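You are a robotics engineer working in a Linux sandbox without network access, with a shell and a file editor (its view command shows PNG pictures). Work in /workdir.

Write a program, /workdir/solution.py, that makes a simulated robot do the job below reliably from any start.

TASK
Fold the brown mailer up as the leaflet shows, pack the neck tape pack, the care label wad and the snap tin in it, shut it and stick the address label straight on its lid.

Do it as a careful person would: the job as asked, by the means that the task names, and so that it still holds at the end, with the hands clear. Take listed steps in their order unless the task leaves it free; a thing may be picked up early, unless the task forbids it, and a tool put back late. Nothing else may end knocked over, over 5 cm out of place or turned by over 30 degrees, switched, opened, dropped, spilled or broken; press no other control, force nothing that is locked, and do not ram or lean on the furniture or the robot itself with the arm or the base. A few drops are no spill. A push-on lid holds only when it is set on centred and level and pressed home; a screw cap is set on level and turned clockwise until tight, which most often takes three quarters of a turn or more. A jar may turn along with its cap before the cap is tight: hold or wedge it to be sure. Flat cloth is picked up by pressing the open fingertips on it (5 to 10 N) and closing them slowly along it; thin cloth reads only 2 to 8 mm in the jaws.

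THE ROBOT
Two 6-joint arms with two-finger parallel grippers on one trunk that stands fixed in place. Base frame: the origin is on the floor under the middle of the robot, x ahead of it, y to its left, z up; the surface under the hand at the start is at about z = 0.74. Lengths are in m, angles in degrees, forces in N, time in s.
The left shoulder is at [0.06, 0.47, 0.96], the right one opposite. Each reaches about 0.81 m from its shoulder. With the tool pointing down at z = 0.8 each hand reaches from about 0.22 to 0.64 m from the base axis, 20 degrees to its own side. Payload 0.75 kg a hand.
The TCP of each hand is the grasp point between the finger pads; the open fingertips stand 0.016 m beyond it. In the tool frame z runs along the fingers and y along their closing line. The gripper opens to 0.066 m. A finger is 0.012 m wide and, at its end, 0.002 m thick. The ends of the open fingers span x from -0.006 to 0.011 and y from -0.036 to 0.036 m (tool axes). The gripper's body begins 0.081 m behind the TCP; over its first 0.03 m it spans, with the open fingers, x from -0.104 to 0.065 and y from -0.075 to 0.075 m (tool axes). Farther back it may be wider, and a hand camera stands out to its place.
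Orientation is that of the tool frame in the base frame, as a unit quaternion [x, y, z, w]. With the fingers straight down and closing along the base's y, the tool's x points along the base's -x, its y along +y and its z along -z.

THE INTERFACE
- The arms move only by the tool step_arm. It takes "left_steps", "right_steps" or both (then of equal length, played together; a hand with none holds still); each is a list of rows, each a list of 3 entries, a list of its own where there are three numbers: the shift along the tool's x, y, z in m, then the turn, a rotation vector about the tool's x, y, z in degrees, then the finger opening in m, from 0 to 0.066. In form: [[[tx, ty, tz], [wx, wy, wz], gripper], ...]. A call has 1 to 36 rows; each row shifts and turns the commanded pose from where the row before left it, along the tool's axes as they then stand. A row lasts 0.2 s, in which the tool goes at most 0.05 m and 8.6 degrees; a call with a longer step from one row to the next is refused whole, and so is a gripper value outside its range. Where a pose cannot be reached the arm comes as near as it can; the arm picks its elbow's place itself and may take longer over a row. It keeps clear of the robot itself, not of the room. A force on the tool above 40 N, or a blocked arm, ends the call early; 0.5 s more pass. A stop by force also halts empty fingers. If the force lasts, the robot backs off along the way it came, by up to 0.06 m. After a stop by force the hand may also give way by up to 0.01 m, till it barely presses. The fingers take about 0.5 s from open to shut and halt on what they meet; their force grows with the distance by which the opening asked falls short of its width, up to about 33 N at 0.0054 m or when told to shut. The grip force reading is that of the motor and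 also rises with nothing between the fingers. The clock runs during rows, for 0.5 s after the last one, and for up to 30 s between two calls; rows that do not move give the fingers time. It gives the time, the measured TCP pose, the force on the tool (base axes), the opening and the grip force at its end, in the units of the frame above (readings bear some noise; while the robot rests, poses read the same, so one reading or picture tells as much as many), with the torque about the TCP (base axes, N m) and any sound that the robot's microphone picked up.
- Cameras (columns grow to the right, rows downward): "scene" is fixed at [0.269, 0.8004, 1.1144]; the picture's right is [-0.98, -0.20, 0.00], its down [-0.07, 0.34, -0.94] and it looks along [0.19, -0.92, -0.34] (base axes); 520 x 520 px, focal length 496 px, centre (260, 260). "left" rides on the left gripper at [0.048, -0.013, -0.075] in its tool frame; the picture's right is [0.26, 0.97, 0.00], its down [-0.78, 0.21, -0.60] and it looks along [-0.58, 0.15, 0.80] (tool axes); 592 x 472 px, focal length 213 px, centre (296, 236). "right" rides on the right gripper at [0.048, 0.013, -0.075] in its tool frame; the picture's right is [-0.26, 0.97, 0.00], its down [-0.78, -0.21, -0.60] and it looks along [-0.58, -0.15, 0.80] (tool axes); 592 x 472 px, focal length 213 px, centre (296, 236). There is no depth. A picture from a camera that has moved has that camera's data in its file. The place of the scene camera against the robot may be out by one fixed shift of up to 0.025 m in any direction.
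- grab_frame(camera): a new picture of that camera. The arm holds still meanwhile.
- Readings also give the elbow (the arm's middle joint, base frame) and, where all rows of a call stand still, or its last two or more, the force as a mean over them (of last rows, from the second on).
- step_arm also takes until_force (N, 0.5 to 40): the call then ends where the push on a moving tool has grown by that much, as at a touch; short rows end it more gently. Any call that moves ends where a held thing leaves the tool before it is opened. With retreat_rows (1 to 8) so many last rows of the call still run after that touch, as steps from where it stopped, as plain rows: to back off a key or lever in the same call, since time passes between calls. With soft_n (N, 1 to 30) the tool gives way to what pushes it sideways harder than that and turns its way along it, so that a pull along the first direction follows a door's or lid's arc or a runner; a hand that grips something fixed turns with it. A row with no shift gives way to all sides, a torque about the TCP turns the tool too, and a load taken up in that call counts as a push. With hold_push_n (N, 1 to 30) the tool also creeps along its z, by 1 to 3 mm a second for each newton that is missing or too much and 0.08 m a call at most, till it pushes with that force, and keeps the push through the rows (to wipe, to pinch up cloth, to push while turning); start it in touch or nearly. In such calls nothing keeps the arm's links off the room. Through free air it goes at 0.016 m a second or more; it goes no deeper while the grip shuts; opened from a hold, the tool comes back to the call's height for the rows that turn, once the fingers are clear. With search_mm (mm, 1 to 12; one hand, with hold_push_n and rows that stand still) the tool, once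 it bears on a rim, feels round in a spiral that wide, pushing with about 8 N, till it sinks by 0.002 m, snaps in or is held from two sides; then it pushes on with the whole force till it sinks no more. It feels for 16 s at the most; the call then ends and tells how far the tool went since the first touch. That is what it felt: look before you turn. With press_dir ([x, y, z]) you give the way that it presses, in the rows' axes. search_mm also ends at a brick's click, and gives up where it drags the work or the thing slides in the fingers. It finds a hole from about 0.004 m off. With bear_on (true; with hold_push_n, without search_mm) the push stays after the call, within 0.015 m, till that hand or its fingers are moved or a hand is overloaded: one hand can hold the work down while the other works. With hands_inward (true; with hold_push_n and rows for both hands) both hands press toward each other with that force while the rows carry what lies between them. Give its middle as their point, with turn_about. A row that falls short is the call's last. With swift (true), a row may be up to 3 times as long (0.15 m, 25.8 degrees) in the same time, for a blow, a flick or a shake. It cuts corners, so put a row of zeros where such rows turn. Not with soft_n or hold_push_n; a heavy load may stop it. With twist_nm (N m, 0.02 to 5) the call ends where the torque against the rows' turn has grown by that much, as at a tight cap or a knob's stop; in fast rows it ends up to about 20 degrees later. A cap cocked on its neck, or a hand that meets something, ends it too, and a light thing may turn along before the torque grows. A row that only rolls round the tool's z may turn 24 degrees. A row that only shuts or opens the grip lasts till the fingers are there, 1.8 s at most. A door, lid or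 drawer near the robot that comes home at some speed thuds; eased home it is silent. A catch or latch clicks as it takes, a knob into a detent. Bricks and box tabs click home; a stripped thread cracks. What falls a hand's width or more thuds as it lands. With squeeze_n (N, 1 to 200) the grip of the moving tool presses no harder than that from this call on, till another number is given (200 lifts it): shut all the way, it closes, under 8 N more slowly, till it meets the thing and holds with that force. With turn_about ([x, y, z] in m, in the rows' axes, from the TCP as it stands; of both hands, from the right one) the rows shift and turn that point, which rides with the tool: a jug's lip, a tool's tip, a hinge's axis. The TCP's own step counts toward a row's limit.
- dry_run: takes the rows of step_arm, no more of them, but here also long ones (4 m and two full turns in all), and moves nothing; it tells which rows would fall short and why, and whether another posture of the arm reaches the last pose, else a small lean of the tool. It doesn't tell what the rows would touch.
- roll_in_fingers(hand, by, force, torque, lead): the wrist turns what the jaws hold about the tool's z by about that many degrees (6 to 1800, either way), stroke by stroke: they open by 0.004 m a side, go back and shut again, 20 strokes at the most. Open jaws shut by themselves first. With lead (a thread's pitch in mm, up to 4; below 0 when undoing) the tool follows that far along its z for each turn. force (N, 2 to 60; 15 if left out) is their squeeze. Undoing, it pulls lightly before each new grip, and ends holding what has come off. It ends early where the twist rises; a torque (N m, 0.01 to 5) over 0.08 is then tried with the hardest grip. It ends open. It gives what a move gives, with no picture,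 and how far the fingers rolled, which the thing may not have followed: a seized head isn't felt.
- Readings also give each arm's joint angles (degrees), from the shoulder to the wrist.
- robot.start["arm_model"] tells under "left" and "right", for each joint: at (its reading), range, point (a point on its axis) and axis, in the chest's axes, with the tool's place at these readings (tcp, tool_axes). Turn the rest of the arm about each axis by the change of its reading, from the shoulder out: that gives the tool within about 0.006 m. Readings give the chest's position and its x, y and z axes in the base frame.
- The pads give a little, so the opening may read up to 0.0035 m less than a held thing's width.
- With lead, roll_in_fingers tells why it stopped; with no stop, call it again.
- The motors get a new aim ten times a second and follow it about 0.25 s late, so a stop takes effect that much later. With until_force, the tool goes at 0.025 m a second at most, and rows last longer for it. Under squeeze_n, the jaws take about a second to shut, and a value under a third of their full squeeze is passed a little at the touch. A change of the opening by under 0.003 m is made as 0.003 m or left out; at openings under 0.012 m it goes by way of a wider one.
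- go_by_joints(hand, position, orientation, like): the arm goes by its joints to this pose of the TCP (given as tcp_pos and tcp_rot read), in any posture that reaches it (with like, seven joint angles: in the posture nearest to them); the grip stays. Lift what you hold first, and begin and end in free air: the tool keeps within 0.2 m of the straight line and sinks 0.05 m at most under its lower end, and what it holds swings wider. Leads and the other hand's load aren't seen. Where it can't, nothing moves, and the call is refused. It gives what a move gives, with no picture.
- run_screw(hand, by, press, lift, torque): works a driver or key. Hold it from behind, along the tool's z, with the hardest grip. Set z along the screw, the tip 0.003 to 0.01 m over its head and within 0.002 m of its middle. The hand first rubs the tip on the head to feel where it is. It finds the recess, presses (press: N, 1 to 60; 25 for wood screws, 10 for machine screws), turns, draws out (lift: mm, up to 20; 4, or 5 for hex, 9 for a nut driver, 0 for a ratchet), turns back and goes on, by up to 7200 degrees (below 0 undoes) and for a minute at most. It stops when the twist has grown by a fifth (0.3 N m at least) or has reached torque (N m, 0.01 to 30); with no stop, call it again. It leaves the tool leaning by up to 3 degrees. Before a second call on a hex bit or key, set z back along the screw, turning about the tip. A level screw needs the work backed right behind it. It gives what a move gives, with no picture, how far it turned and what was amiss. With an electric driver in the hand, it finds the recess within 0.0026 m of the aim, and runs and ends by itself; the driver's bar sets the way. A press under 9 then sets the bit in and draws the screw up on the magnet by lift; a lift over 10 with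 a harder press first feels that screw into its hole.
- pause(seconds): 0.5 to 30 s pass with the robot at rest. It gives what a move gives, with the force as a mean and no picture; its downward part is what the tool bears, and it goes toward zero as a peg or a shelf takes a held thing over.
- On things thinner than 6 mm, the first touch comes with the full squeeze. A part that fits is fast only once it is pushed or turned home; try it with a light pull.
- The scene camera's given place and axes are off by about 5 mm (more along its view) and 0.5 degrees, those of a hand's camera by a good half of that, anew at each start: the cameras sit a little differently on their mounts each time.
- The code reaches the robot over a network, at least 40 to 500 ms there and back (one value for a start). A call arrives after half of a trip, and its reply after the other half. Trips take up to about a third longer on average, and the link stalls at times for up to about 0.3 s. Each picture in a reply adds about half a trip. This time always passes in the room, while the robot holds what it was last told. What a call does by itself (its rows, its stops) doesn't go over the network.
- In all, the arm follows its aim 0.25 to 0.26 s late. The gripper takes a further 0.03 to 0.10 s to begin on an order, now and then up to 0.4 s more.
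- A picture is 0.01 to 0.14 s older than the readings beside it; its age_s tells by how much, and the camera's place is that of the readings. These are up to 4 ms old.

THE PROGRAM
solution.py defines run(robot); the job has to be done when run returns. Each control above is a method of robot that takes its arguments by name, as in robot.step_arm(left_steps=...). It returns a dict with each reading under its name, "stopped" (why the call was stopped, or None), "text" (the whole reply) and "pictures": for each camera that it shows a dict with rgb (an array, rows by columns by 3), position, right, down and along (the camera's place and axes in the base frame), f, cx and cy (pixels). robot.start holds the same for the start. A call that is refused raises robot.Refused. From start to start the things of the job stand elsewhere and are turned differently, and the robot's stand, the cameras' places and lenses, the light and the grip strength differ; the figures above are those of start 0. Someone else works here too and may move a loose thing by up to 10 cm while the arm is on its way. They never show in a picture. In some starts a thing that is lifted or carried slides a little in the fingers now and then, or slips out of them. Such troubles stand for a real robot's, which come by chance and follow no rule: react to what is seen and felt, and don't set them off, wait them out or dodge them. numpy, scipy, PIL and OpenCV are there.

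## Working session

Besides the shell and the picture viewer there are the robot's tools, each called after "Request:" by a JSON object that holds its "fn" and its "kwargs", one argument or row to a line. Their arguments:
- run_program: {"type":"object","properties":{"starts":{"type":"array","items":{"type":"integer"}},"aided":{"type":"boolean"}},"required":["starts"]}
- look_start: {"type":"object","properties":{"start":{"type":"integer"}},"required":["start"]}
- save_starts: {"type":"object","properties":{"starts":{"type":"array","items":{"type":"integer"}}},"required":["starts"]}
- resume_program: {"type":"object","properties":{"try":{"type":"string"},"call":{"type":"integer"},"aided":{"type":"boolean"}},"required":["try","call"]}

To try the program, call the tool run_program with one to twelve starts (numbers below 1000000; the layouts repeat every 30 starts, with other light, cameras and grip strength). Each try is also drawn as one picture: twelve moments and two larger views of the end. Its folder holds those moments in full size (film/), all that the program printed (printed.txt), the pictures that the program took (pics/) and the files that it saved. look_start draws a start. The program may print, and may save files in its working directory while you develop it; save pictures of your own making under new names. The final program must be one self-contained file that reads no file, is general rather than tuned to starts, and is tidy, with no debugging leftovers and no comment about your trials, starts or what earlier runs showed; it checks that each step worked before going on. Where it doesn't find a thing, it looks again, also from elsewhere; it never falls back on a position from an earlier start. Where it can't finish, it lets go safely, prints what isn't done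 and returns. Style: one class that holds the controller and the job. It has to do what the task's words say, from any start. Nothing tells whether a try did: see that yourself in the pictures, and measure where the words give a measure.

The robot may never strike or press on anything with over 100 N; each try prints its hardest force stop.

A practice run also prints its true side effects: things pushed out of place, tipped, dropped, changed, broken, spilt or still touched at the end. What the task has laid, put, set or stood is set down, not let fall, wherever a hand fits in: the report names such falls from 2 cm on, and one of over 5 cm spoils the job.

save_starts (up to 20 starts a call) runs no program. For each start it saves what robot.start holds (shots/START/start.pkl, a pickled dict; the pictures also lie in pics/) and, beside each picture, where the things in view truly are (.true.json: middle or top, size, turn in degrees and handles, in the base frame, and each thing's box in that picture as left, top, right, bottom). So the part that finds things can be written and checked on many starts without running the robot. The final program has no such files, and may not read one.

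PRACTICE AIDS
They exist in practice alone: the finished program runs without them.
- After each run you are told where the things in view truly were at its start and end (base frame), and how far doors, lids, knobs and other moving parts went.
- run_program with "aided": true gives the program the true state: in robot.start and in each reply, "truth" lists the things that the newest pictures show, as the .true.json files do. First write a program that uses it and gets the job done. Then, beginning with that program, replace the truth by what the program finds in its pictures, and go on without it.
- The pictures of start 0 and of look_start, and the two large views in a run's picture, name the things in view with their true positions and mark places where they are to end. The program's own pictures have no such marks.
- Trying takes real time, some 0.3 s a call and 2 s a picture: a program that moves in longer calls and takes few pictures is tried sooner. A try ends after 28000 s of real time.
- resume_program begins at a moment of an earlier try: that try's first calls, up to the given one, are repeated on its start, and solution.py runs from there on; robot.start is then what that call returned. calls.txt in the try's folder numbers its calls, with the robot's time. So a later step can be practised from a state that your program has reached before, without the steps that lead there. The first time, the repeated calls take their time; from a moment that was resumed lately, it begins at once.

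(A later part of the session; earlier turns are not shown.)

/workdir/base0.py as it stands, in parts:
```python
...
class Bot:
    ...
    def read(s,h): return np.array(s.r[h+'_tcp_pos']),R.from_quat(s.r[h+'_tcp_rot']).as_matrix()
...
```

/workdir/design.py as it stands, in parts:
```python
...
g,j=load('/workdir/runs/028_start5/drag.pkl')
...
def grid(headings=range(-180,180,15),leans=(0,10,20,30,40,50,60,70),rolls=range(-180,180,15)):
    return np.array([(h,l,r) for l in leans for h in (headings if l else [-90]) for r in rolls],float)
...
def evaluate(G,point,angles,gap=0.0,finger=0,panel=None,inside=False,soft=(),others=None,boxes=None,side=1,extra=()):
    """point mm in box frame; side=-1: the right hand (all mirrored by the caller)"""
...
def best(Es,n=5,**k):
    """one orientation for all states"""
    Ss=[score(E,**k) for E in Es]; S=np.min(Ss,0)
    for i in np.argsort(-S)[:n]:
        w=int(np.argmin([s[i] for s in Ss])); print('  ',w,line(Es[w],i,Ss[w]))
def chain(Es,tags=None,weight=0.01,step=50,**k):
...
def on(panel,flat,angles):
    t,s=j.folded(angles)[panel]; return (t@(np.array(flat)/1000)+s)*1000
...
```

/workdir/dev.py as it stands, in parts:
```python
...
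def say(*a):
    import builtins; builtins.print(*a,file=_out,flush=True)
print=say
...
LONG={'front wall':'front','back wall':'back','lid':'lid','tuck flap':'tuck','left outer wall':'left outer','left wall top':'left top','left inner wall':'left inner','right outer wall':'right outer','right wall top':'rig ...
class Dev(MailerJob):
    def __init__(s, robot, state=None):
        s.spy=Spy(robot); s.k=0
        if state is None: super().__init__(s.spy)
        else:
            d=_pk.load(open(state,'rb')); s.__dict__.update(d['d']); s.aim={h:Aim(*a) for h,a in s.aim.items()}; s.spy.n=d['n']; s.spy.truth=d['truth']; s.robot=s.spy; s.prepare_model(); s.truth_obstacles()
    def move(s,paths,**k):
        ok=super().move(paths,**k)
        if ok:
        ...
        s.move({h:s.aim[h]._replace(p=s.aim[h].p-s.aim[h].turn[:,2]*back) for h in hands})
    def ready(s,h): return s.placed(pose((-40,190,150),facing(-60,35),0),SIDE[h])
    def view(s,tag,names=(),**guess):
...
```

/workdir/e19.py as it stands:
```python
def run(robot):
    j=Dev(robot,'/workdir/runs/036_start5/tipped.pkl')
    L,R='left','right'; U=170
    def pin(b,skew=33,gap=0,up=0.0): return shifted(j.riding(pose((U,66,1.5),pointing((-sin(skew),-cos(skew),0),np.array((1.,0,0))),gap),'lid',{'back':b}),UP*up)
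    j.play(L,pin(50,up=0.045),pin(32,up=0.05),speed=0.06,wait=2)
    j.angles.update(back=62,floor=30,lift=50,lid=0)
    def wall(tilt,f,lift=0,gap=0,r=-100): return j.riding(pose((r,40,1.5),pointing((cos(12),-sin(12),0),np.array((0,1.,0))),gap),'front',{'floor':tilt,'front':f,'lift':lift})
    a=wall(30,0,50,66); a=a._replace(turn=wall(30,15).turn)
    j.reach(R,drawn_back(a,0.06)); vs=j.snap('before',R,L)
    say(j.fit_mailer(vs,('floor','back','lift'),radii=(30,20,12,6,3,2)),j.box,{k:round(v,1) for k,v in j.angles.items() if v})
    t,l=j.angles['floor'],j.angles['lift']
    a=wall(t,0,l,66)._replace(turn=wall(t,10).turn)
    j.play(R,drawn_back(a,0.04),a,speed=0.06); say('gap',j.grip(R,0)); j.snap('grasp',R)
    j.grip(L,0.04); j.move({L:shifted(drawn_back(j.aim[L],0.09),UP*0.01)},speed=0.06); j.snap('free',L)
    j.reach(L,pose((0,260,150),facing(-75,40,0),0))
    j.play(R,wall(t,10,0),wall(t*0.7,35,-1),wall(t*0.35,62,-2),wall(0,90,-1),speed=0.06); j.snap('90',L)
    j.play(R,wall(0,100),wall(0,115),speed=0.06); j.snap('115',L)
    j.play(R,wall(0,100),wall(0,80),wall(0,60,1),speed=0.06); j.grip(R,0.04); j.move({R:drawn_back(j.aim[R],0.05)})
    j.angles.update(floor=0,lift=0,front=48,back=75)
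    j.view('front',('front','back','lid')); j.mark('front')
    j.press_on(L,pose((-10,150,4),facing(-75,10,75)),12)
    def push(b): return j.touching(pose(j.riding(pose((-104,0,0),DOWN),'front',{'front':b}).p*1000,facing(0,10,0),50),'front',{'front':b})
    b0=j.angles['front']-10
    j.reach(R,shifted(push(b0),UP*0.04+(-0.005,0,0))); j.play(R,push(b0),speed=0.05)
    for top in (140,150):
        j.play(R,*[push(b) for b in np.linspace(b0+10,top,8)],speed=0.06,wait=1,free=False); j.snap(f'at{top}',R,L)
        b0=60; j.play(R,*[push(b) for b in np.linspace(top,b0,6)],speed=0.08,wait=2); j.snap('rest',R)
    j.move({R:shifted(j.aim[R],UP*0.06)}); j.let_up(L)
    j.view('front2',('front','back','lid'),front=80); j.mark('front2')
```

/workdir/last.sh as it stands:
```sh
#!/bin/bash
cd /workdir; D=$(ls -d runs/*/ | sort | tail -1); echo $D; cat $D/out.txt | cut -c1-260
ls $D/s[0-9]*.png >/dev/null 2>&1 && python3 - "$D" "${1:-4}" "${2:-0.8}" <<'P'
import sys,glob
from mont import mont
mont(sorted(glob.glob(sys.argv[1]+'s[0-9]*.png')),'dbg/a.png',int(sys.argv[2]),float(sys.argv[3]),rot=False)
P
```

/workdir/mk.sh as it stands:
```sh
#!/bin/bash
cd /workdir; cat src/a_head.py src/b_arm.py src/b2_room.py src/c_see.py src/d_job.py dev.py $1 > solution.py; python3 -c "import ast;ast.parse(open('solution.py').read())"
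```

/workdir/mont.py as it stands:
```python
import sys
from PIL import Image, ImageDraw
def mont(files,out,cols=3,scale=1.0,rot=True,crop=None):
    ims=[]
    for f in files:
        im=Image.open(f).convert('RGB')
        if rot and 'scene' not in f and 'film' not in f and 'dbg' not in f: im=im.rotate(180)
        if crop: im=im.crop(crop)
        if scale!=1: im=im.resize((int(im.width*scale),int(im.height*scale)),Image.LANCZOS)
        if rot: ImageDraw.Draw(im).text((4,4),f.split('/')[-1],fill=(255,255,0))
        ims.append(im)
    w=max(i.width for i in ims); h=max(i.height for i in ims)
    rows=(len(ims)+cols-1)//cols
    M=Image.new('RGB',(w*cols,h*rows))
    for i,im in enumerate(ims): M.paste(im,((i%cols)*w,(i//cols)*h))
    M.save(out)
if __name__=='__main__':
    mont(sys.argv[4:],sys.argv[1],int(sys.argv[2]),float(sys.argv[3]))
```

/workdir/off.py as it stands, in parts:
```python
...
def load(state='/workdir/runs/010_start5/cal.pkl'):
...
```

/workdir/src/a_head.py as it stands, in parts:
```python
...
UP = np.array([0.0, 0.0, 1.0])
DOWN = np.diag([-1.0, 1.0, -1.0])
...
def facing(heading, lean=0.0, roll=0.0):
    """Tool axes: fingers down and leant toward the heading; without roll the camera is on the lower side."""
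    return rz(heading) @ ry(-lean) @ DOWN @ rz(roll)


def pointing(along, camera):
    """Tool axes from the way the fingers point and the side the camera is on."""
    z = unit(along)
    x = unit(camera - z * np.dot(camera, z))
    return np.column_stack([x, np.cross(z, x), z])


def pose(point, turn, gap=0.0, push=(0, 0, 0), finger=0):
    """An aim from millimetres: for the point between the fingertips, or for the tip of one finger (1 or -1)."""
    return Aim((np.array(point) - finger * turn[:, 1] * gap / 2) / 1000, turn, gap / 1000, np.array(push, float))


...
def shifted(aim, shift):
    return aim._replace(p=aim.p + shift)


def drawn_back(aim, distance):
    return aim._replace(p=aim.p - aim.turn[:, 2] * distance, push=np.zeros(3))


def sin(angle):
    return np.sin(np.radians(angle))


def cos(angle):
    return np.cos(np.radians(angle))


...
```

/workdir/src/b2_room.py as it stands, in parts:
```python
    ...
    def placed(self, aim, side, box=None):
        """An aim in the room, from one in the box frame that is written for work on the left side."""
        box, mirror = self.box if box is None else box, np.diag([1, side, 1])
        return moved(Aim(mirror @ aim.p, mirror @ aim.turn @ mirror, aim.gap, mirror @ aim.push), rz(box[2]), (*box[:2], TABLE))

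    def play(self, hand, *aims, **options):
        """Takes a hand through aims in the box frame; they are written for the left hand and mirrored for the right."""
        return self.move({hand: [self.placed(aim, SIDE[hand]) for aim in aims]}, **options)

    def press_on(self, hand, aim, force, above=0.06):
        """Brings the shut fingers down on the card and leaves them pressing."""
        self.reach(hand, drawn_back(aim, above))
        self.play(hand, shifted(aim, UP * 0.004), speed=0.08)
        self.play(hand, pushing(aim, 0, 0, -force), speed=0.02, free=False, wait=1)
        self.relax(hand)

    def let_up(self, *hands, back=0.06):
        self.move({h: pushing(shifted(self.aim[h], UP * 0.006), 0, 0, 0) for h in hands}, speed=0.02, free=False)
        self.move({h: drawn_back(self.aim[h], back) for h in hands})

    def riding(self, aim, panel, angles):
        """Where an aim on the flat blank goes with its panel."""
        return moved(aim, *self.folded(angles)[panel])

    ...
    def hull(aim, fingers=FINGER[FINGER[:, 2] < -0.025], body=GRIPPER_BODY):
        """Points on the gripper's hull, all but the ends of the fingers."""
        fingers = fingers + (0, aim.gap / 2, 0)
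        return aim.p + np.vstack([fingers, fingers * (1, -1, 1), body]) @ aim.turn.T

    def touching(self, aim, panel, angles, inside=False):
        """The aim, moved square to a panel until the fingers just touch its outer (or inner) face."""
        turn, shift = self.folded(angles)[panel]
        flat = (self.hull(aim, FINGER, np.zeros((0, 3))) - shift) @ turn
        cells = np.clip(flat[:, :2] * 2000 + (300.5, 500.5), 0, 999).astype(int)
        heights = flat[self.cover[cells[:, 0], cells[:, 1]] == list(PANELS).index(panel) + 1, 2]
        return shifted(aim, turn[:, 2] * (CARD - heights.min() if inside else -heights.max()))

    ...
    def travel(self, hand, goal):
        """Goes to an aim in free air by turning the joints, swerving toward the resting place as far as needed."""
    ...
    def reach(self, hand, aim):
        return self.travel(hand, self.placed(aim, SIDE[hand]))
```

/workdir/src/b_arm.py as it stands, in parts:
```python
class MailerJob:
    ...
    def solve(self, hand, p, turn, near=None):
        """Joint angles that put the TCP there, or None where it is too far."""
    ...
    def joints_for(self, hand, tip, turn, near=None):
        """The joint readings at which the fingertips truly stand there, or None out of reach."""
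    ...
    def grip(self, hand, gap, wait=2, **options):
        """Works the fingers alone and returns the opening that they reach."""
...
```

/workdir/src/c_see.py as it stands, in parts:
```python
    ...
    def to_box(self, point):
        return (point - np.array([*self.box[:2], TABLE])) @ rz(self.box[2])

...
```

Request:
{"fn": "resume_program", "kwargs": {
  "try": "036_start5",
  "call": 113,
  "aided": true
}}

```text
start 5: the program crashed; ended at 181 s after 0 calls; force stops 0; side effects: tp box lid is still touched; tp box left dust is still touched; picture: runs/037_start5/film.png
truly, at the start (base frame, m): brown mailer middle [0.35, 0.013, 0.741], turned -90.0 degrees; neck tape pack middle [0.432, 0.344, 0.756], turned 131.0 degrees; brown mailer inside top [0.354, 0.013, 0.743], turned -90.0 degrees; care label wad middle [0.531, 0.441, 0.757], turned 138.0 degrees; snap tin middle [0.48, 0.397, 0.757], turned 134.0 degrees; address label middle [0.355, -0.283, 0.816], turned -94.0 degrees; brown mailer front wall middle [0.263, 0.013, 0.741], turned to 0.0 degrees (shut 90.0, open 0.0); brown mailer right front ear middle [0.263, -0.102, 0.741], turned to -0.0 degrees (shut 90.0, open 0.0); trim board middle [0.481, 0.392, 0.744], turned 134.0 degrees; brown mailer right outer wall middle [0.35, -0.112, 0.741], turned to -0.0 degrees (shut 90.0, open 0.0); brown mailer left front ear middle [0.264, 0.128, 0.741], turned to -0.0 degrees (shut 90.0, open 0.0); brown mailer right wall top middle [0.35, -0.147, 0.741], turned to 0.0 degrees (shut 90.0, open 0.0); brown mailer back wall middle [0.439, 0.013, 0.741], turned to -0.0 degrees (shut 90.0, open 0.0); brown mailer left outer wall middle [0.351, 0.138, 0.741], turned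 to -0.0 degrees (shut 90.0, open 0.0); brown mailer right back ear middle [0.437, -0.102, 0.741], turned to 0.0 degrees (shut 90.0, open 0.0); brown mailer right inner wall middle [0.35, -0.181, 0.741], turned to 0.0 degrees (shut 90.0, open 0.0)
truly, at the end (base frame, m): brown mailer middle [0.383, 0.027, 0.754], turned -90.0 degrees; neck tape pack middle [0.432, 0.344, 0.756], turned 131.0 degrees; brown mailer inside top [0.387, 0.027, 0.755], turned -90.0 degrees; care label wad middle [0.531, 0.441, 0.757], turned 138.0 degrees; snap tin middle [0.48, 0.397, 0.757], turned 134.0 degrees; address label middle [0.355, -0.283, 0.816], turned -94.0 degrees; brown mailer left lid wing middle [0.511, 0.134, 0.835], turned to 5.8 degrees (shut 90.0, open 0.0); brown mailer lid middle [0.512, 0.028, 0.836], turned to -0.2 degrees (shut 90.0, open 0.0); brown mailer left back ear middle [0.458, 0.142, 0.765], turned to -0.9 degrees (shut 90.0, open 0.0); brown mailer tuck flap middle [0.564, 0.03, 0.901], turned to 0.6 degrees (shut 90.0, open 0.0); brown mailer back wall middle [0.458, 0.027, 0.769], turned to 62.3 degrees (shut 90.0, open 0.0); brown mailer left outer wall middle [0.384, 0.152, 0.752], turned to 1.4 degrees (shut 90.0, open 0.0); label feeder middle [0.416, -0.287, 0.777], turned -94.0 degrees; brown mailer left wall top middle [0.384, 0.187, 0.752], turned to 0.1 degrees (shut 90.0, open 0.0); brown mailer left inner wall middle [0.385, 0.222, 0.753], turned to 0.0 degrees (shut 90.0, open 0.0); brown mailer right inner wall middle [0.382, -0.167, 0.759], turned to -0.0 degrees (shut 90.0, open 0.0)
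truly, parts that move: brown mailer front wall turns from 90 (shut) to 0 (open) degrees: 0 at the start, 0 to 1 on the way, 1 at the end; brown mailer right front ear turns from 90 (shut) to 0 (open) degrees: -0 at the start, -0 to -0 on the way, 0 at the end; brown mailer right outer wall turns from 90 (shut) to 0 (open) degrees: -0 at the start, -0 to -0 on the way, 0 at the end; brown mailer left front ear turns from 90 (shut) to 0 (open) degrees: -0 at the start, -0 to 0.8 on the way, 0.8 at the end; brown mailer right wall top turns from 90 (shut) to 0 (open) degrees: 0 at the start, 0 to 0.3 on the way, 0 at the end; brown mailer back wall turns from 90 (shut) to 0 (open) degrees: -0 at the start, -0 to 139.1 on the way, 62.3 at the end; brown mailer left outer wall turns from 90 (shut) to 0 (open) degrees: -0 at the start, -0 to 1.4 on the way, 1.4 at the end; brown mailer right back ear turns from 90 (shut) to 0 (open) degrees: 0 at the start, 0 to 0 on the way, 0 at the end
Traceback (most recent call last):
  File "solution.py", line 891, in run
    j.play(L,pin(50,up=0.045),pin(32,up=0.05),speed=0.06,wait=2)
    ~~~~~~^^^^^^^^^^^^^^^^^^^^^^^^^^^^^^^^^^^^^^^^^^^^^^^^^^^^^^
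  File "solution.py", line 401, in play
    return self.move({hand: [self.placed(aim, SIDE[hand]) for aim in aims]}, **options)
           ~~~~~~~~~^^^^^^^^^^^^^^^^^^^^^^^^^^^^^^^^^^^^^^^^^^^^^^^^^^^^^^^^^^^^^^^^^^^
  File "solution.py", line 817, in move
    ok=super().move(paths,**k)
  File "solution.py", line 342, in move
    self.rows_to(h, steps[h][::2] + steps[h][-1:])
    ~~~~~~~~~~~~^^^^^^^^^^^^^^^^^^^^^^^^^^^^^^^^^^
  File "solution.py", line 312, in rows_to
    raise Setback(f"the {hand} hand cannot reach {np.round(aim.p, 3)}")
<run_path>.Setback: the left hand cannot reach [0.5 0.1 0.9]
```

```bash
cd /workdir && ./last.sh 5 0.6
```

```text
runs/037_start5/
```

```bash
cd /workdir && cat > mock.py <<'E'
"""runs an experiment's motions without the robot: python3 mock.py eN.py"""
import sys,numpy as np
from off import load
g,_=load()
from scipy.spatial.transform import Rotation
from scipy.spatial import cKDTree
Dev=g['Dev']; Job=g['MailerJob']
class Mock(Dev):
    def __init__(s,robot,state=None):
        class R: start={}; Refused=Exception
        super().__init__(R(),state); s.robot=s; s.log=[]
    def step_arm(s,**k): return dict(s.reading,stopped=None,left_finger_gap=0.003,right_finger_gap=0.003)
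    def pause(s,**k): return s.reading
    def joints(s,h): return s.planned[h]
    def rows_to(s,hand,aims):
        try: out=Job.rows_to(s,hand,aims)
        except g['Setback']:
            for a in aims:
                if s.joints_for(hand,a.p,a.turn) is None: print('  UNREACHABLE',hand,s.to_box(a.p)*1000,s.solve(hand,a.p-0.016*a.turn[:,2],a.turn)); break
            raise
        s.log+=[(hand,a) for a in aims]; return out
    def move(s,paths,**k):
        s.log=[]; Job.move(s,paths,**k)
        import traceback; ln=[f.lineno for f in traceback.extract_stack() if f.filename==sys.argv[1]][-1]
        for h in paths:
            A=[a for hh,a in s.log if hh==h]; H=np.vstack([s.hull(a) for a in A[::2]])
            q=np.array([s.joints_for(h,a.p,a.turn) for a in A[::2]]); R=g['RANGES']
            m=np.c_[np.minimum(q-R[:,0],R[:,1]-q),q[:,2]-25,q[:,4]-8].min(0)
            pl=np.maximum(H[:,0]-0.184,H[:,2]-0.86).min()*1000; ob=s.obstacles.query(H)[0].min()*1000; low=(H[:,2].min()-0.74)*1000
            ot=cKDTree(s.hull(s.aim[g['OTHER'][h]])).query(H)[0].min()*1000
            w=[f'{n}={v:.0f}' for n,v,lim in ((f'ease(j{m.argmin()})',m.min(),8),('plinth',pl,8),('obst',ob,15),('low',low,8),('other',ot,25)) if v<lim]
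            if w: print('  line',ln,h,*w)
        return True
    def look(s,c): return None
    def snap(s,*a): return []
    def tell(s,*a): pass
    def mark(s,*a): pass
    def fit_mailer(s,*a,**k): return np.zeros(9)
    def view(s,tag,names=(),**guess):
        for h in g['HANDS']: s.travel(h,s.ready(h))
        s.angles.update({k.replace('_',' '):v for k,v in guess.items()})
g['Dev']=Mock; g['say']=lambda *a:None
exec(compile(open(sys.argv[1]).read(),sys.argv[1],'exec'),g)
try: g['run'](None); print('mock ok')
except g['Setback'] as e:
    import traceback; print('FAILED line',[f.lineno for f in traceback.extract_tb(e.__traceback__) if f.filename==sys.argv[1]],e)
E
python3 mock.py e19.py
cat > t1.py <<'E'
from design import *
for box in ((0.385,0.04,0),(0.36,0.04,0),(0.36,0.08,0)):
 j.box=np.array(box)
 for skew,U in ((33,170),(20,170),(20,160),(10,160)):
  o=''
  for b,up in ((45,0.03),(32,0.05),(143,0.003)):
    A=j.placed(shifted(j.riding(pose((U,66,1.5),pointing((-sin(skew),-cos(skew),0),np.array((1.,0,0))),0),'lid',{'back':b}),UP*up),1)
    q=j.solve('left',A.p-0.016*A.turn[:,2],A.turn); o+=f" | {None if q is None else q.round().astype(int)} low={(j.hull(A)[:,2].min()-.74)*1000:.0f}"
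  print(box,skew,U,o)
E
python3 t1.py
```

```text
  UNREACHABLE left [152.8  66.  111.6] None
FAILED line [5] the left hand cannot reach [0.5 0.1 0.9]
(0.385, 0.04, 0) 33 170  | [ 19  63  48  67  87 118] low=72 | None low=63 | [ 43  33 136 159  61 -54] low=30
(0.385, 0.04, 0) 20 170  | [ 17  58  65  80  80 105] low=48 | [ 17  66  52  80  86 122] low=51 | [ 35  39 132 139  71 -49] low=14
(0.385, 0.04, 0) 20 160  | [ 18  58  67  80  79 103] low=41 | [ 17  64  56  81  85 120] low=45 | [ 34  41 130 138  71 -49] low=8
(0.385, 0.04, 0) 10 160  | [17 57 76 92 78 93] low=24 | [ 17  61  69  91  80 110] low=36 | [ 29  46 124 126  78 -45] low=-7
(0.36, 0.04, 0) 33 170  | [ 19  57  60  67  84 113] low=72 | [ 18  68  42  71  94 130] low=63 | [ 47  32 140 163  64 -55] low=30
(0.36, 0.04, 0) 20 170  | [ 18  54  74  81  78 100] low=48 | [ 17  60  63  81  84 116] low=51 | [ 38  39 136 143  74 -51] low=14
(0.36, 0.04, 0) 20 160  | [19 54 76 82 78 98] low=41 | [ 18  59  66  82  84 114] low=45 | [ 37  40 134 142  74 -51] low=8
(0.36, 0.04, 0) 10 160  | [18 53 84 93 77 89] low=24 | [ 18  57  77  93  80 105] low=36 | [ 32  45 129 129  80 -49] low=-7
(0.36, 0.08, 0) 33 170  | [ 15  55  65  66  86 109] low=72 | [ 15  64  50  69  96 125] low=63 | [ 40  32 145 157  68 -57] low=30
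(0.36, 0.08, 0) 20 170  | [14 52 78 79 81 98] low=48 | [ 13  58  68  79  87 114] low=51 | [ 30  39 140 136  77 -54] low=14
(0.36, 0.08, 0) 20 160  | [14 52 80 79 81 96] low=41 | [ 13  57  71  80  86 111] low=45 | [ 29  40 138 135  77 -54] low=8
(0.36, 0.08, 0) 10 160  | [14 52 87 90 80 87] low=24 | [ 13  55  81  90  83 103] low=36 | [ 25  45 132 122  83 -51] low=-7
```

```bash
cd /workdir && python3 - <<'E'
s=open('e19.py').read()
s=s.replace("    j.play(L,pin(50,up=0.045),pin(32,up=0.05),speed=0.06,wait=2)","    j.play(L,pin(55,up=0.03)); j.box=np.array([0.345,0.06,0]); j.play(L,pin(50,up=0.045),pin(33,up=0.055),speed=0.06,wait=2)")
s=s.replace("lift=50,lid=0","lift=55,lid=0").replace("wall(30,0,50,66)","wall(30,0,55,66)")
s=s.replace("    j.play(R,wall(t,10,0),","    j.box=np.array([0.39,0.04,0])\n    j.play(R,wall(t,10,10),")
open('e19.py','w').write(s)
E
python3 mock.py e19.py
```

```text
  line 5 left ease(j1)=7
  line 13 right plinth=6
  line 14 left ease(j1)=5
  line 15 left ease(j1)=7
  line 17 right plinth=-7
  line 19 right plinth=5
  line 19 right plinth=-3
  line 25 right plinth=5 other=24
  line 25 right plinth=4 other=21
  line 27 right other=18
  line 28 right other=18
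  line 27 right ease(j1)=8 other=15
  line 28 right ease(j1)=8 other=15
  line 29 right other=23
mock ok
```

```bash
cd /workdir && sed -i 's/wall(t,10,10),wall(t\*0.7,35,-1)/wall(t,28,10),wall(t*0.7,45,-1)/; s/wall(0,80),wall(0,60,1)/wall(0,80),wall(0,72,1)/; s/pose((-10,150,4),facing(-75,10,75))/pose((-15,165,4),facing(-90,15,60))/; s/pose((-104,0,0),DOWN)/pose((-104,12,0),DOWN)/; s/facing(0,10,0),50)/facing(-15,10,-15),60)/' e19.py && python3 mock.py e19.py && ./mk.sh e19.py
```

```text
  line 5 left ease(j1)=7
  line 13 right plinth=6
  line 14 left ease(j1)=5
  line 15 left ease(j1)=7
  line 25 right plinth=3
  line 25 right plinth=1
mock ok
```

Request:
{"fn": "resume_program", "kwargs": {
  "try": "036_start5",
  "call": 113,
  "aided": true
}}

```text
start 5: the program ran to its end; ended at 265 s after 46 calls; force stops 0; side effects: none; picture: runs/038_start5/film.png
truly, at the start (base frame, m): brown mailer middle [0.35, 0.013, 0.741], turned -90.0 degrees; neck tape pack middle [0.432, 0.344, 0.756], turned 131.0 degrees; brown mailer inside top [0.354, 0.013, 0.743], turned -90.0 degrees; care label wad middle [0.531, 0.441, 0.757], turned 138.0 degrees; snap tin middle [0.48, 0.397, 0.757], turned 134.0 degrees; address label middle [0.355, -0.283, 0.816], turned -94.0 degrees; brown mailer front wall middle [0.263, 0.013, 0.741], turned to 0.0 degrees (shut 90.0, open 0.0); brown mailer right front ear middle [0.263, -0.102, 0.741], turned to -0.0 degrees (shut 90.0, open 0.0); trim board middle [0.481, 0.392, 0.744], turned 134.0 degrees; brown mailer right outer wall middle [0.35, -0.112, 0.741], turned to -0.0 degrees (shut 90.0, open 0.0); brown mailer left front ear middle [0.264, 0.128, 0.741], turned to -0.0 degrees (shut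 90.0, open 0.0); brown mailer right wall top middle [0.35, -0.147, 0.741], turned to 0.0 degrees (shut 90.0, open 0.0); brown mailer back wall middle [0.439, 0.013, 0.741], turned to -0.0 degrees (shut 90.0, open 0.0); brown mailer left outer wall middle [0.351, 0.138, 0.741], turned to -0.0 degrees (shut 90.0, open 0.0); brown mailer right back ear middle [0.437, -0.102, 0.741], turned to 0.0 degrees (shut 90.0, open 0.0); brown mailer right inner wall middle [0.35, -0.181, 0.741], turned to 0.0 degrees (shut 90.0, open 0.0)
truly, at the end (base frame, m): brown mailer middle [0.401, 0.045, 0.742], turned -87.0 degrees; neck tape pack middle [0.432, 0.344, 0.756], turned 131.0 degrees; brown mailer inside top [0.405, 0.045, 0.743], turned -87.0 degrees; address label middle [0.355, -0.283, 0.816], turned -94.0 degrees; brown mailer right front ear middle [0.34, -0.073, 0.77], turned to -0.1 degrees (shut 90.0, open 0.0); brown mailer left front ear middle [0.33, 0.157, 0.77], turned to -0.1 degrees (shut 90.0, open 0.0); brown mailer left inner wall middle [0.392, 0.239, 0.741], turned to 0.2 degrees (shut 90.0, open 0.0); brown mailer left wall top middle [0.394, 0.205, 0.742], turned to -0.2 degrees (shut 90.0, open 0.0); brown mailer right inner wall middle [0.41, -0.149, 0.742], turned to -0.0 degrees (shut 90.0, open 0.0); brown mailer right wall top middle [0.408, -0.114, 0.742], turned to 0.0 degrees (shut 90.0, open 0.0); brown mailer left outer wall middle [0.395, 0.17, 0.742], turned to 0.0 degrees (shut 90.0, open 0.0); brown mailer left lid wing middle [0.5, 0.154, 0.85], turned to 15.5 degrees (shut 90.0, open 0.0); brown mailer right outer wall middle [0.406, -0.08, 0.742], turned to 0.0 degrees (shut 90.0, open 0.0); brown mailer left back ear middle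 [0.466, 0.163, 0.768], turned to -0.9 degrees (shut 90.0, open 0.0); label feeder middle [0.416, -0.287, 0.777], turned -94.0 degrees; brown mailer right lid wing middle [0.515, -0.055, 0.847], turned to 0.0 degrees (shut 90.0, open 0.0)
truly, parts that move: brown mailer front wall turns from 90 (shut) to 0 (open) degrees: 0 at the start, -2.4 to 134 on the way, 72.3 at the end; brown mailer right front ear turns from 90 (shut) to 0 (open) degrees: -0 at the start, -0.1 to 0.2 on the way, -0.1 at the end; brown mailer right outer wall turns from 90 (shut) to 0 (open) degrees: -0 at the start, -0 to 0.4 on the way, 0 at the end; brown mailer left front ear turns from 90 (shut) to 0 (open) degrees: -0 at the start, -0.1 to 0.8 on the way, -0.1 at the end; brown mailer right wall top turns from 90 (shut) to 0 (open) degrees: 0 at the start, 0 to 0 on the way, 0 at the end; brown mailer back wall turns from 90 (shut) to 0 (open) degrees: -0 at the start, -0 to 66.7 on the way, 63.5 at the end; brown mailer left outer wall turns from 90 (shut) to 0 (open) degrees: -0 at the start, -0 to 1.4 on the way, 0 at the end; brown mailer right back ear turns from 90 (shut) to 0 (open) degrees: 0 at the start, -0.9 to 0 on the way, -0.9 at the end
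```

```bash
cd /workdir && ./last.sh 5 0.6
```

```text
runs/038_start5/
[118] before box [0.352, 0.048, 0.819] 0 t26 F=1 B=62 L=-2 lfe=1 lbe=-1 lw=5 | l[152.   67.3 117. ] F[-9  3  2] r[-121.5  -52.5  176.6] F[ 0 -9  1]
[0.  0.  0.1 0.1 0.2 0.3] [0.3 0.  1.3] {'floor': np.float64(26.1), 'back': np.float64(58.5), 'left wing': np.float64(25.0), 'lift': np.float64(57.0)}
gap 0.0025
[121] grasp box [0.351, 0.048, 0.817] 0 t25 F=7 B=60 L=-2 lfe=1 lbe=-1 lw=5 | l[151.3  77.  117.1] F[-7  2  1] r[-86.1 -38.6 127.4] F[ 0 -8  2]
[124] free box [0.341, 0.049, 0.801] 0 t39 F=-2 B=64 lfe=1 lbe=-1 rbe=-1 lw=16 | l[192.2 151.  155.7] F[-18   2   2] r[-86.1 -37.9 127.2] F[ 0 -6  2]
[127] 90 box [0.394, 0.043, 0.741] 1 t0 F=85 B=63 lfe=1 lbe=-1? rbe=-1 lw=16? | l[-51.1 266.8 148.5] F[ 5 -1 -2] r[-54.7 -39.3  50. ] F[ -5 -10   8]
[129] 115 box [0.393, 0.042, 0.741] 0 t0 F=111 B=63 lfe=1 lbe=-1? rbe=-1 lw=16? | l[-51.6 266.9 148.5] F[ 5 -2 -3] r[-34.9 -38.8  48. ] F[-6 -8  8]
[136] front box [0.392, 0.044, 0.741] 0 t0 F=56? B=64? lfe=1 lbe=-1 rbe=-1? lw=16 | l[-35.5 187.8 151.6] F[-5  3  1] r[ -36.1 -192.1  149.3] F[ 6  6 -1]
   fit [395.4  45.1  -0.2] {'front': 56.4, 'back': 62.9, 'lid': -6.4, 'left wing': 25.0} [0.2 0.8 1.6]
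MARK front call 136 t 221.9
[145] at140 box [0.4, 0.045, 0.741] 2 t0 F=122 B=64 lfe=1 lbe=-1 rbe=-1 lw=16 | l[-16.1 167.3   4.9] F[-1  0 12] r[-33.6  -7.1  36.2] F[-11 -12   3]
[147] rest box [0.4, 0.045, 0.742] 2 t0 F=64 B=64 lfe=1 lbe=-1 rbe=-1? lw=16 | l[-16.1 167.3   4.9] F[-1 -1 14] r[-95.5 -12.5  33.6] F[ 6 13 -4]
[150] at150 box [0.4, 0.045, 0.741] 2 t0 F=134 B=64 lbe=-1 rbe=-1 lw=16? | l[-16.2 167.4   4.5] F[ 0 -1 12] r[-26.7  -6.3  31.5] F[ -9 -12   5]
[152] rest box [0.401, 0.045, 0.742] 3 t0 F=72 B=64 lbe=-1 rbe=-1? lw=16 | l[-16.2 167.4   4.5] F[ 0 -1 14] r[-94.5 -11.9  34. ] F[ 5 13 -4]
[159] front2 box [0.401, 0.045, 0.742] 3 t0 F=72? B=64? lbe=-1 rbe=-1? lw=16 | l[-41.9 189.4 149.8] F[ 4 -2 -2] r[ -40.2 -189.2  150.9] F[ 6  5 -1]
   fit [403.6  46.4   2.6] {'front': 72.7, 'back': 61.7, 'lid': -9.5, 'left wing': 25.0} [0.2 0.8 1.5]
MARK front2 call 159 t 264.2
```

View /workdir/dbg/a.png

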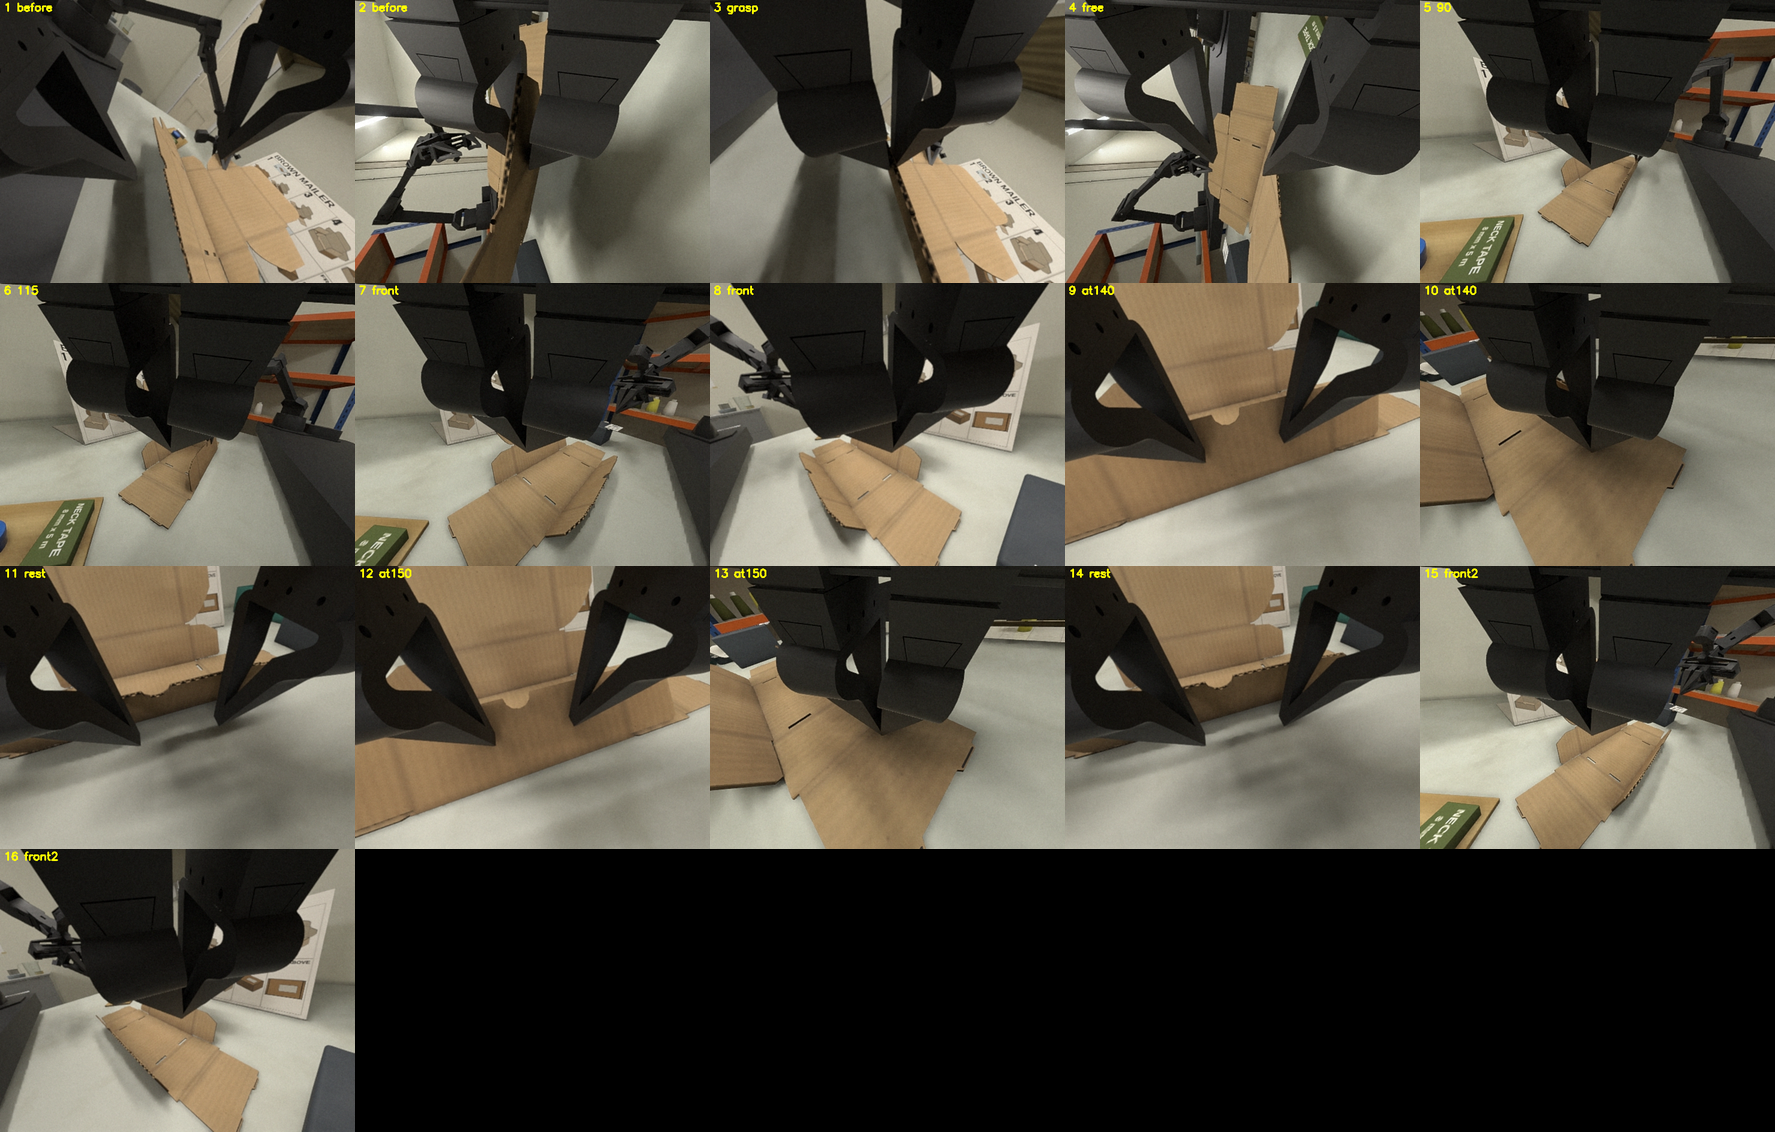

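```bash
cd /workdir && cat > t1.py <<'E'
from design import *
G=grid(range(-150,-20,10))
for V,r0,r1 in ((52,160,112),(45,150,110)):
  Es=[];bs=(60,90,115,140,158)
  for b in bs:
    A={'back':b,'left wing':20,'front':56}
    Es.append(evaluate(G,on('lid',(np.interp(b,(90,140),(r0,r1+18)),V,0),A),A,panel='lid',soft=['left wing']))
  H=chain(Es,bs,low=70)
G=grid(rolls=(0,180,-180,90,-90))
for spot in ((-15,150,3),(-15,175,3)):
  print(spot); best([evaluate(G,spot,{'back':155,'front':56},gap=0.066,soft=['left outer','left top','left inner'],others=H*(1,-1,1),extra=[{'back':b} for b in (90,105,120,132,145)])],3,low=90)
E
python3 t1.py
```

```text
   60 [-90  60 135] S=0.80 ease=1 pl=99 low=49 body=6 fing=17 oth=99 d=29 q=[ 27  51  75  77  52 111]
   90 [-100   60  120] S=2.40 ease=11 pl=99 low=84 body=18 fing=30 oth=99 d=17 q=[ 28  44  83  74  59 123]
   115 [-100   50  120] S=3.00 ease=20 pl=99 low=86 body=24 fing=30 oth=99 d=6 q=[ 34  38  93  68  49 126]
   140 [-100   40  120] S=3.00 ease=21 pl=87 low=76 body=40 fing=20 oth=99 d=4 q=[ 39  38  95  58  42 136]
   158 [-100   30  120] S=3.00 ease=16 pl=73 low=77 body=40 fing=23 oth=99 d=3 q=[ 43  38  93  42  39 152]
   60 [-80  60 120] S=0.20 ease=2 pl=99 low=35 body=3 fing=30 oth=99 d=51 q=[ 29  52  78  87  43 122]
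   90 [-100   60  105] S=2.02 ease=8 pl=99 low=74 body=15 fing=30 oth=99 d=20 q=[ 29  46  81  74  58 138]
   115 [-100   50  120] S=2.98 ease=18 pl=99 low=81 body=20 fing=26 oth=99 d=7 q=[ 34  39  91  68  49 127]
   140 [-100   40  120] S=3.00 ease=20 pl=90 low=74 body=40 fing=19 oth=99 d=4 q=[ 39  39  93  57  42 137]
   158 [-100   30  120] S=3.00 ease=15 pl=76 low=76 body=40 fing=22 oth=99 d=3 q=[ 44  39  92  41  39 153]
(-15, 150, 3)
   0 [-90  40   0] S=1.43 ease=22 pl=72 low=25 body=18 fing=17 oth=60 d=0 q=[  30   34  118   83   34 -134]
   0 [-75  40   0] S=1.41 ease=11 pl=53 low=25 body=20 fing=12 oth=60 d=0 q=[  34   32  124  108   26 -143]
   0 [ -90   40 -180] S=1.28 ease=26 pl=72 low=18 body=20 fing=14 oth=60 d=0 q=[ 30  34 118  83  34  46]
(-15, 175, 3)
   0 [-105   30 -180] S=1.93 ease=25 pl=84 low=45 body=22 fing=21 oth=60 d=0 q=[ 29  34 111  51  39  63]
   0 [-90  30 180] S=1.93 ease=18 pl=70 low=45 body=26 fing=30 oth=60 d=0 q=[ 31  31 118  62  29  66]
   0 [ -90   30 -180] S=1.93 ease=18 pl=70 low=45 body=26 fing=30 oth=60 d=0 q=[ 31  31 118  62  29  66]
```

```bash
cd /workdir && cat > e20.py <<'E'
def run(robot):
    j=Dev(robot,'/workdir/runs/036_start5/pinched.pkl')
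    L,R='left','right'; U=170
    def pin(b,skew=33,gap=0,up=0.0): return shifted(j.riding(pose((U,66,1.5),pointing((-sin(skew),-cos(skew),0),np.array((1.,0,0))),gap),'lid',{'back':b}),UP*up)
    j.play(L,pin(100,up=0.003),speed=0.05); j.box=np.array([0.39,0.04,0]); j.play(L,pin(110,up=0.003),pin(125,up=0.003),pin(140,up=0.005),speed=0.06)
    for b,up in ((150,0.025),(152,0.045),(155,0.06),(160,0.075)):
        j.play(L,pin(b,up=up),speed=0.05,wait=1); j.snap(f'{b}+{up}',R)
        if j.spy.truth['back wall']['now']>157: break
    j.play(L,pin(140,up=0.04),pin(115,up=0.03),pin(90,up=0.03),pin(70,up=0.03),speed=0.1); j.snap('70',R)
    j.box=np.array([0.345,0.06,0]); j.play(L,pin(55,up=0.045),pin(42,up=0.055),speed=0.06,wait=2)
    j.angles.update(back=72,floor=30,lift=55,lid=0); j.angles['left wing']=5
    def wall(tilt,f,lift=0,gap=0,r=-100): return j.riding(pose((r,40,1.5),pointing((cos(12),-sin(12),0),np.array((0,1.,0))),gap),'front',{'floor':tilt,'front':f,'lift':lift})
    a=wall(30,0,55,66); a=a._replace(turn=wall(30,15).turn)
    j.reach(R,drawn_back(a,0.06)); vs=j.snap('before',R)
    say(j.fit_mailer(vs,('floor','back','lift'),radii=(30,20,12,6,3,2)),j.box,{k:round(v,1) for k,v in j.angles.items() if v})
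    t,l=j.angles['floor'],j.angles['lift']
    a=wall(t,0,l,66)._replace(turn=wall(t,12).turn)
    j.play(R,drawn_back(a,0.04),a,speed=0.06); say('gap',j.grip(R,0))
    j.grip(L,0.04); j.move({L:shifted(drawn_back(j.aim[L],0.09),UP*0.01)},speed=0.06)
    j.reach(L,pose((0,260,150),facing(-75,40,0),66))
    j.box=np.array([0.385,0.04,0])
    j.play(R,wall(t,28,10),wall(t*0.7,45,-1),wall(t*0.35,62,-2),wall(0,90,-1),wall(0,100),wall(0,115),speed=0.06); j.snap('115',L)
    j.play(R,wall(0,100),wall(0,80),wall(0,72,1),speed=0.06); j.grip(R,0.04); j.move({R:drawn_back(j.aim[R],0.05)})
    j.angles.update(floor=0,lift=0,front=55,back=75); j.angles['left wing']=16
    j.view('front',('front','back','lid')); j.mark('front')
    j.press_on(L,pose((-15,165,4),facing(-90,15,0),60),14)
    def push(b): return j.touching(pose(j.riding(pose((-104,12,0),DOWN),'front',{'front':b}).p*1000,facing(-15,10,-15),60),'front',{'front':b})
    b0=j.angles['front']-8
    j.reach(R,shifted(push(b0),UP*0.04+(-0.003,0,0))); j.play(R,push(b0),speed=0.05)
    for top in (155,165,175):
        j.play(R,*[push(b) for b in np.linspace(b0+10,top,8)],speed=0.06,wait=1,free=False); j.snap(f'at{top}',R)
        b0=70; j.play(R,*[push(b) for b in np.linspace(top,b0,6)],speed=0.08,wait=2); j.snap('rest',R)
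        if j.spy.truth['front wall']['now']>87: break
    j.move({R:shifted(j.aim[R],UP*0.06)}); j.let_up(L)
    j.view('front2',('front','back','lid'),front=88); j.mark('front2')
E
sed -i 's/pose((-40,190,150),facing(-60,35),0)/pose((-60,190,170),facing(-55,42),66)/' dev.py; python3 mock.py e20.py && ./mk.sh e20.py
```

```text
  line 7 left ease(j3)=7
  line 7 left ease(j3)=4
  line 18 right plinth=7
  line 25 right ease(j7)=2
  line 29 right ease(j7)=5
  line 35 right ease(j7)=2
mock ok
```

```bash
cd /workdir && sed -i 's/pose((-60,190,170),facing(-55,42),66)/pose((-20,190,170),facing(-75,42),66)/' dev.py; python3 mock.py e20.py && ./mk.sh e20.py
```

```text
  line 7 left ease(j3)=7
  line 7 left ease(j3)=4
  line 18 right plinth=7
mock ok
```

Request:
{"fn": "resume_program", "kwargs": {
  "try": "036_start5",
  "call": 95,
  "aided": true
}}

```text
start 5: the program ran to its end; ended at 251 s after 54 calls; force stops 0; side effects: none; picture: runs/039_start5/film.png
truly, at the start (base frame, m): brown mailer middle [0.35, 0.013, 0.741], turned -90.0 degrees; neck tape pack middle [0.432, 0.344, 0.756], turned 131.0 degrees; brown mailer inside top [0.354, 0.013, 0.743], turned -90.0 degrees; care label wad middle [0.531, 0.441, 0.757], turned 138.0 degrees; snap tin middle [0.48, 0.397, 0.757], turned 134.0 degrees; address label middle [0.355, -0.283, 0.816], turned -94.0 degrees; brown mailer front wall middle [0.263, 0.013, 0.741], turned to 0.0 degrees (shut 90.0, open 0.0); brown mailer right front ear middle [0.263, -0.102, 0.741], turned to -0.0 degrees (shut 90.0, open 0.0); trim board middle [0.481, 0.392, 0.744], turned 134.0 degrees; brown mailer right outer wall middle [0.35, -0.112, 0.741], turned to -0.0 degrees (shut 90.0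, open 0.0); brown mailer left front ear middle [0.264, 0.128, 0.741], turned to -0.0 degrees (shut 90.0, open 0.0); brown mailer right wall top middle [0.35, -0.147, 0.741], turned to 0.0 degrees (shut 90.0, open 0.0); brown mailer back wall middle [0.439, 0.013, 0.741], turned to -0.0 degrees (shut 90.0, open 0.0); brown mailer left outer wall middle [0.351, 0.138, 0.741], turned to -0.0 degrees (shut 90.0, open 0.0); brown mailer right back ear middle [0.437, -0.102, 0.741], turned to 0.0 degrees (shut 90.0, open 0.0); brown mailer right inner wall middle [0.35, -0.181, 0.741], turned to 0.0 degrees (shut 90.0, open 0.0)
truly, at the end (base frame, m): brown mailer middle [0.353, 0.059, 0.742], turned -91.0 degrees; neck tape pack middle [0.432, 0.344, 0.756], turned 131.0 degrees; brown mailer inside top [0.357, 0.059, 0.743], turned -91.0 degrees; care label wad middle [0.531, 0.441, 0.757], turned 138.0 degrees; snap tin middle [0.48, 0.397, 0.757], turned 134.0 degrees; address label middle [0.355, -0.283, 0.816], turned -94.0 degrees; brown mailer left lid wing middle [0.465, 0.162, 0.847], turned to 15.8 degrees (shut 90.0, open 0.0); brown mailer right inner wall middle [0.35, -0.135, 0.742], turned to 0.5 degrees (shut 90.0, open 0.0); brown mailer right lid wing middle [0.467, -0.048, 0.844], turned to 0.0 degrees (shut 90.0, open 0.0); brown mailer left inner wall middle [0.356, 0.253, 0.741], turned to 0.3 degrees (shut 90.0, open 0.0); brown mailer left wall top middle [0.356, 0.219, 0.742], turned to -0.3 degrees (shut 90.0, open 0.0); brown mailer right wall top middle [0.35, -0.101, 0.742], turned to 0.5 degrees (shut 90.0, open 0.0); brown mailer left back ear middle [0.427, 0.173, 0.768], turned to -0.3 degrees (shut 90.0, open 0.0); brown mailer left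 outer wall middle [0.355, 0.184, 0.742], turned to 0.0 degrees (shut 90.0, open 0.0); brown mailer right back ear middle [0.423, -0.057, 0.768], turned to -0.3 degrees (shut 90.0, open 0.0); brown mailer right outer wall middle [0.351, -0.066, 0.742], turned to 0.2 degrees (shut 90.0, open 0.0)
truly, parts that move: brown mailer front wall turns from 90 (shut) to 0 (open) degrees: 0 at the start, 0 to 3.1 on the way, 0.8 at the end; brown mailer right front ear turns from 90 (shut) to 0 (open) degrees: -0 at the start, -0 to 0.3 on the way, 0.2 at the end; brown mailer right outer wall turns from 90 (shut) to 0 (open) degrees: -0 at the start, -0 to 0.2 on the way, 0.2 at the end; brown mailer left front ear turns from 90 (shut) to 0 (open) degrees: -0 at the start, -0.1 to -0 on the way, -0.1 at the end; brown mailer right wall top turns from 90 (shut) to 0 (open) degrees: 0 at the start, 0 to 0.6 on the way, 0.5 at the end; brown mailer back wall turns from 90 (shut) to 0 (open) degrees: -0 at the start, -0 to 134.4 on the way, 60.1 at the end; brown mailer left outer wall turns from 90 (shut) to 0 (open) degrees: -0 at the start, -0.1 to 0.2 on the way, 0 at the end; brown mailer right back ear turns from 90 (shut) to 0 (open) degrees: 0 at the start, -0.3 to 0 on the way, -0.3 at the end
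```

```bash
cd /workdir && ./last.sh 5 0.6
```

```text
runs/039_start5/
[99] 150+0.025 box [0.379, 0.032, 0.75] 0 t6 F=3 B=134 L=9 lw=6 | l[-42.7  66.   83.3] F[ 4 -2  4] r[ -71.6 -299.3  151.9] F[ 5  2 -2]
[101] 152+0.045 box [0.382, 0.031, 0.765] 0 t13 F=3 B=130 L=8 lw=6 | l[-43.5  65.4 101.2] F[ 4 -4 -5] r[ -71.7 -299.4  151.8] F[ 5  2 -3]
[103] 155+0.06 box [0.385, 0.032, 0.773] 0 t17 F=3 B=130 L=8 lw=6 | l[-45.3  65.6 107.9] F[ 3 -3 -6] r[ -72.  -299.5  151.8] F[ 4  2 -2]
[105] 160+0.075 box [0.387, 0.031, 0.783] 0 t22 F=3 B=129 L=8 lw=6 | l[-50.   64.6 113.3] F[ 3 -1  4] r[ -72.  -299.6  151.9] F[ 4  1 -2]
[107] 70 box [0.391, 0.031, 0.761] -1 t9 F=3? B=62 lw=7 | l[ 97.8  65.8 137.7] F[-10   3   1] r[ -71.8 -299.8  152.3] F[ 5  0 -1]
[110] before box [0.346, 0.053, 0.809] -1 t17 F=1 B=61 L=-1 lw=6 | l[141.3  67.2 131.2] F[-7  2  2] r[-120.4  -52.6  176.4] F[ 0 -8  1]
[0.  0.  0.3 0.2 0.3 0.5] [ 0.3  0.1 -0.6] {'floor': np.float64(28.0), 'back': np.float64(70.9), 'left wing': 5, 'lift': np.float64(51.4)}
gap 0.0
[117] 115 box [0.353, 0.059, 0.741] -1 t0 F=1 B=60 lw=16? | l[-36.5 275.6 149.4] F[ 6  0 -2] r[-39.5 -39.   40.6] F[-10 -12   2]
[124] front box [0.353, 0.059, 0.741] -1 t0 F=1? B=60? lw=16 | l[-16.3 190.2 170. ] F[-5  3  1] r[ -19.1 -191.7  171.5] F[ 8  5 -2]
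   fit [371.4  53.5  -0.9] {'front': 86.4, 'back': 77.2, 'lid': -18.6, 'left wing': 16.0} [1.7 2.  2.3]
MARK front call 124 t 206.0
[132] at155 box [0.353, 0.059, 0.742] -1 t0 F=1 B=60 lw=16? | l[-15.1 164.4   5.9] F[ 3 -3 12] r[-16.  -10.1  26.8] F[ -6 -12   3]
[134] rest box [0.353, 0.059, 0.742] -1 t0 F=1 B=60 lw=16 | l[-15.3 164.4   5.9] F[ 2 -3 13] r[-84.7 -13.3  39.5] F[ 5 14 -3]
[136] at165 box [0.353, 0.059, 0.742] -1 t0 F=1 B=60 lw=16? | l[-15.3 164.4   5.9] F[ 3 -4 12] r[-11.5 -10.7  18.1] F[ -6 -11   2]
[138] rest box [0.353, 0.059, 0.742] -1 t0 F=1 B=60 lw=16 | l[-15.3 164.5   5.9] F[ 2 -4 11] r[-83.8 -12.6  39.2] F[ 5 11 -4]
[140] at175 box [0.353, 0.059, 0.742] -1 t0 F=1 B=60 lw=16? | l[-15.3 164.5   5.9] F[ 3 -4 13] r[ -9.9 -10.5   9.1] F[ -5 -10   3]
[142] rest box [0.353, 0.059, 0.742] -1 t0 F=1 B=60 lw=16 | l[-15.3 164.5   5.9] F[ 2 -3 13] r[-84.4 -11.2  42. ] F[ 5 13 -3]
[149] front2 box [0.353, 0.059, 0.742] -1 t0 F=1? B=60? lw=16 | l[-20.9 190.8 168.7] F[ 5 -2 -2] r[ -21.6 -191.3  168.1] F[ 7  5 -2]
   fit [356.4  60.8  -0.9] {'front': 94.6, 'back': 61.7, 'lid': -2.5, 'left wing': 16.0} [0.8 0.4 0.6]
MARK front2 call 149 t 250.1
```

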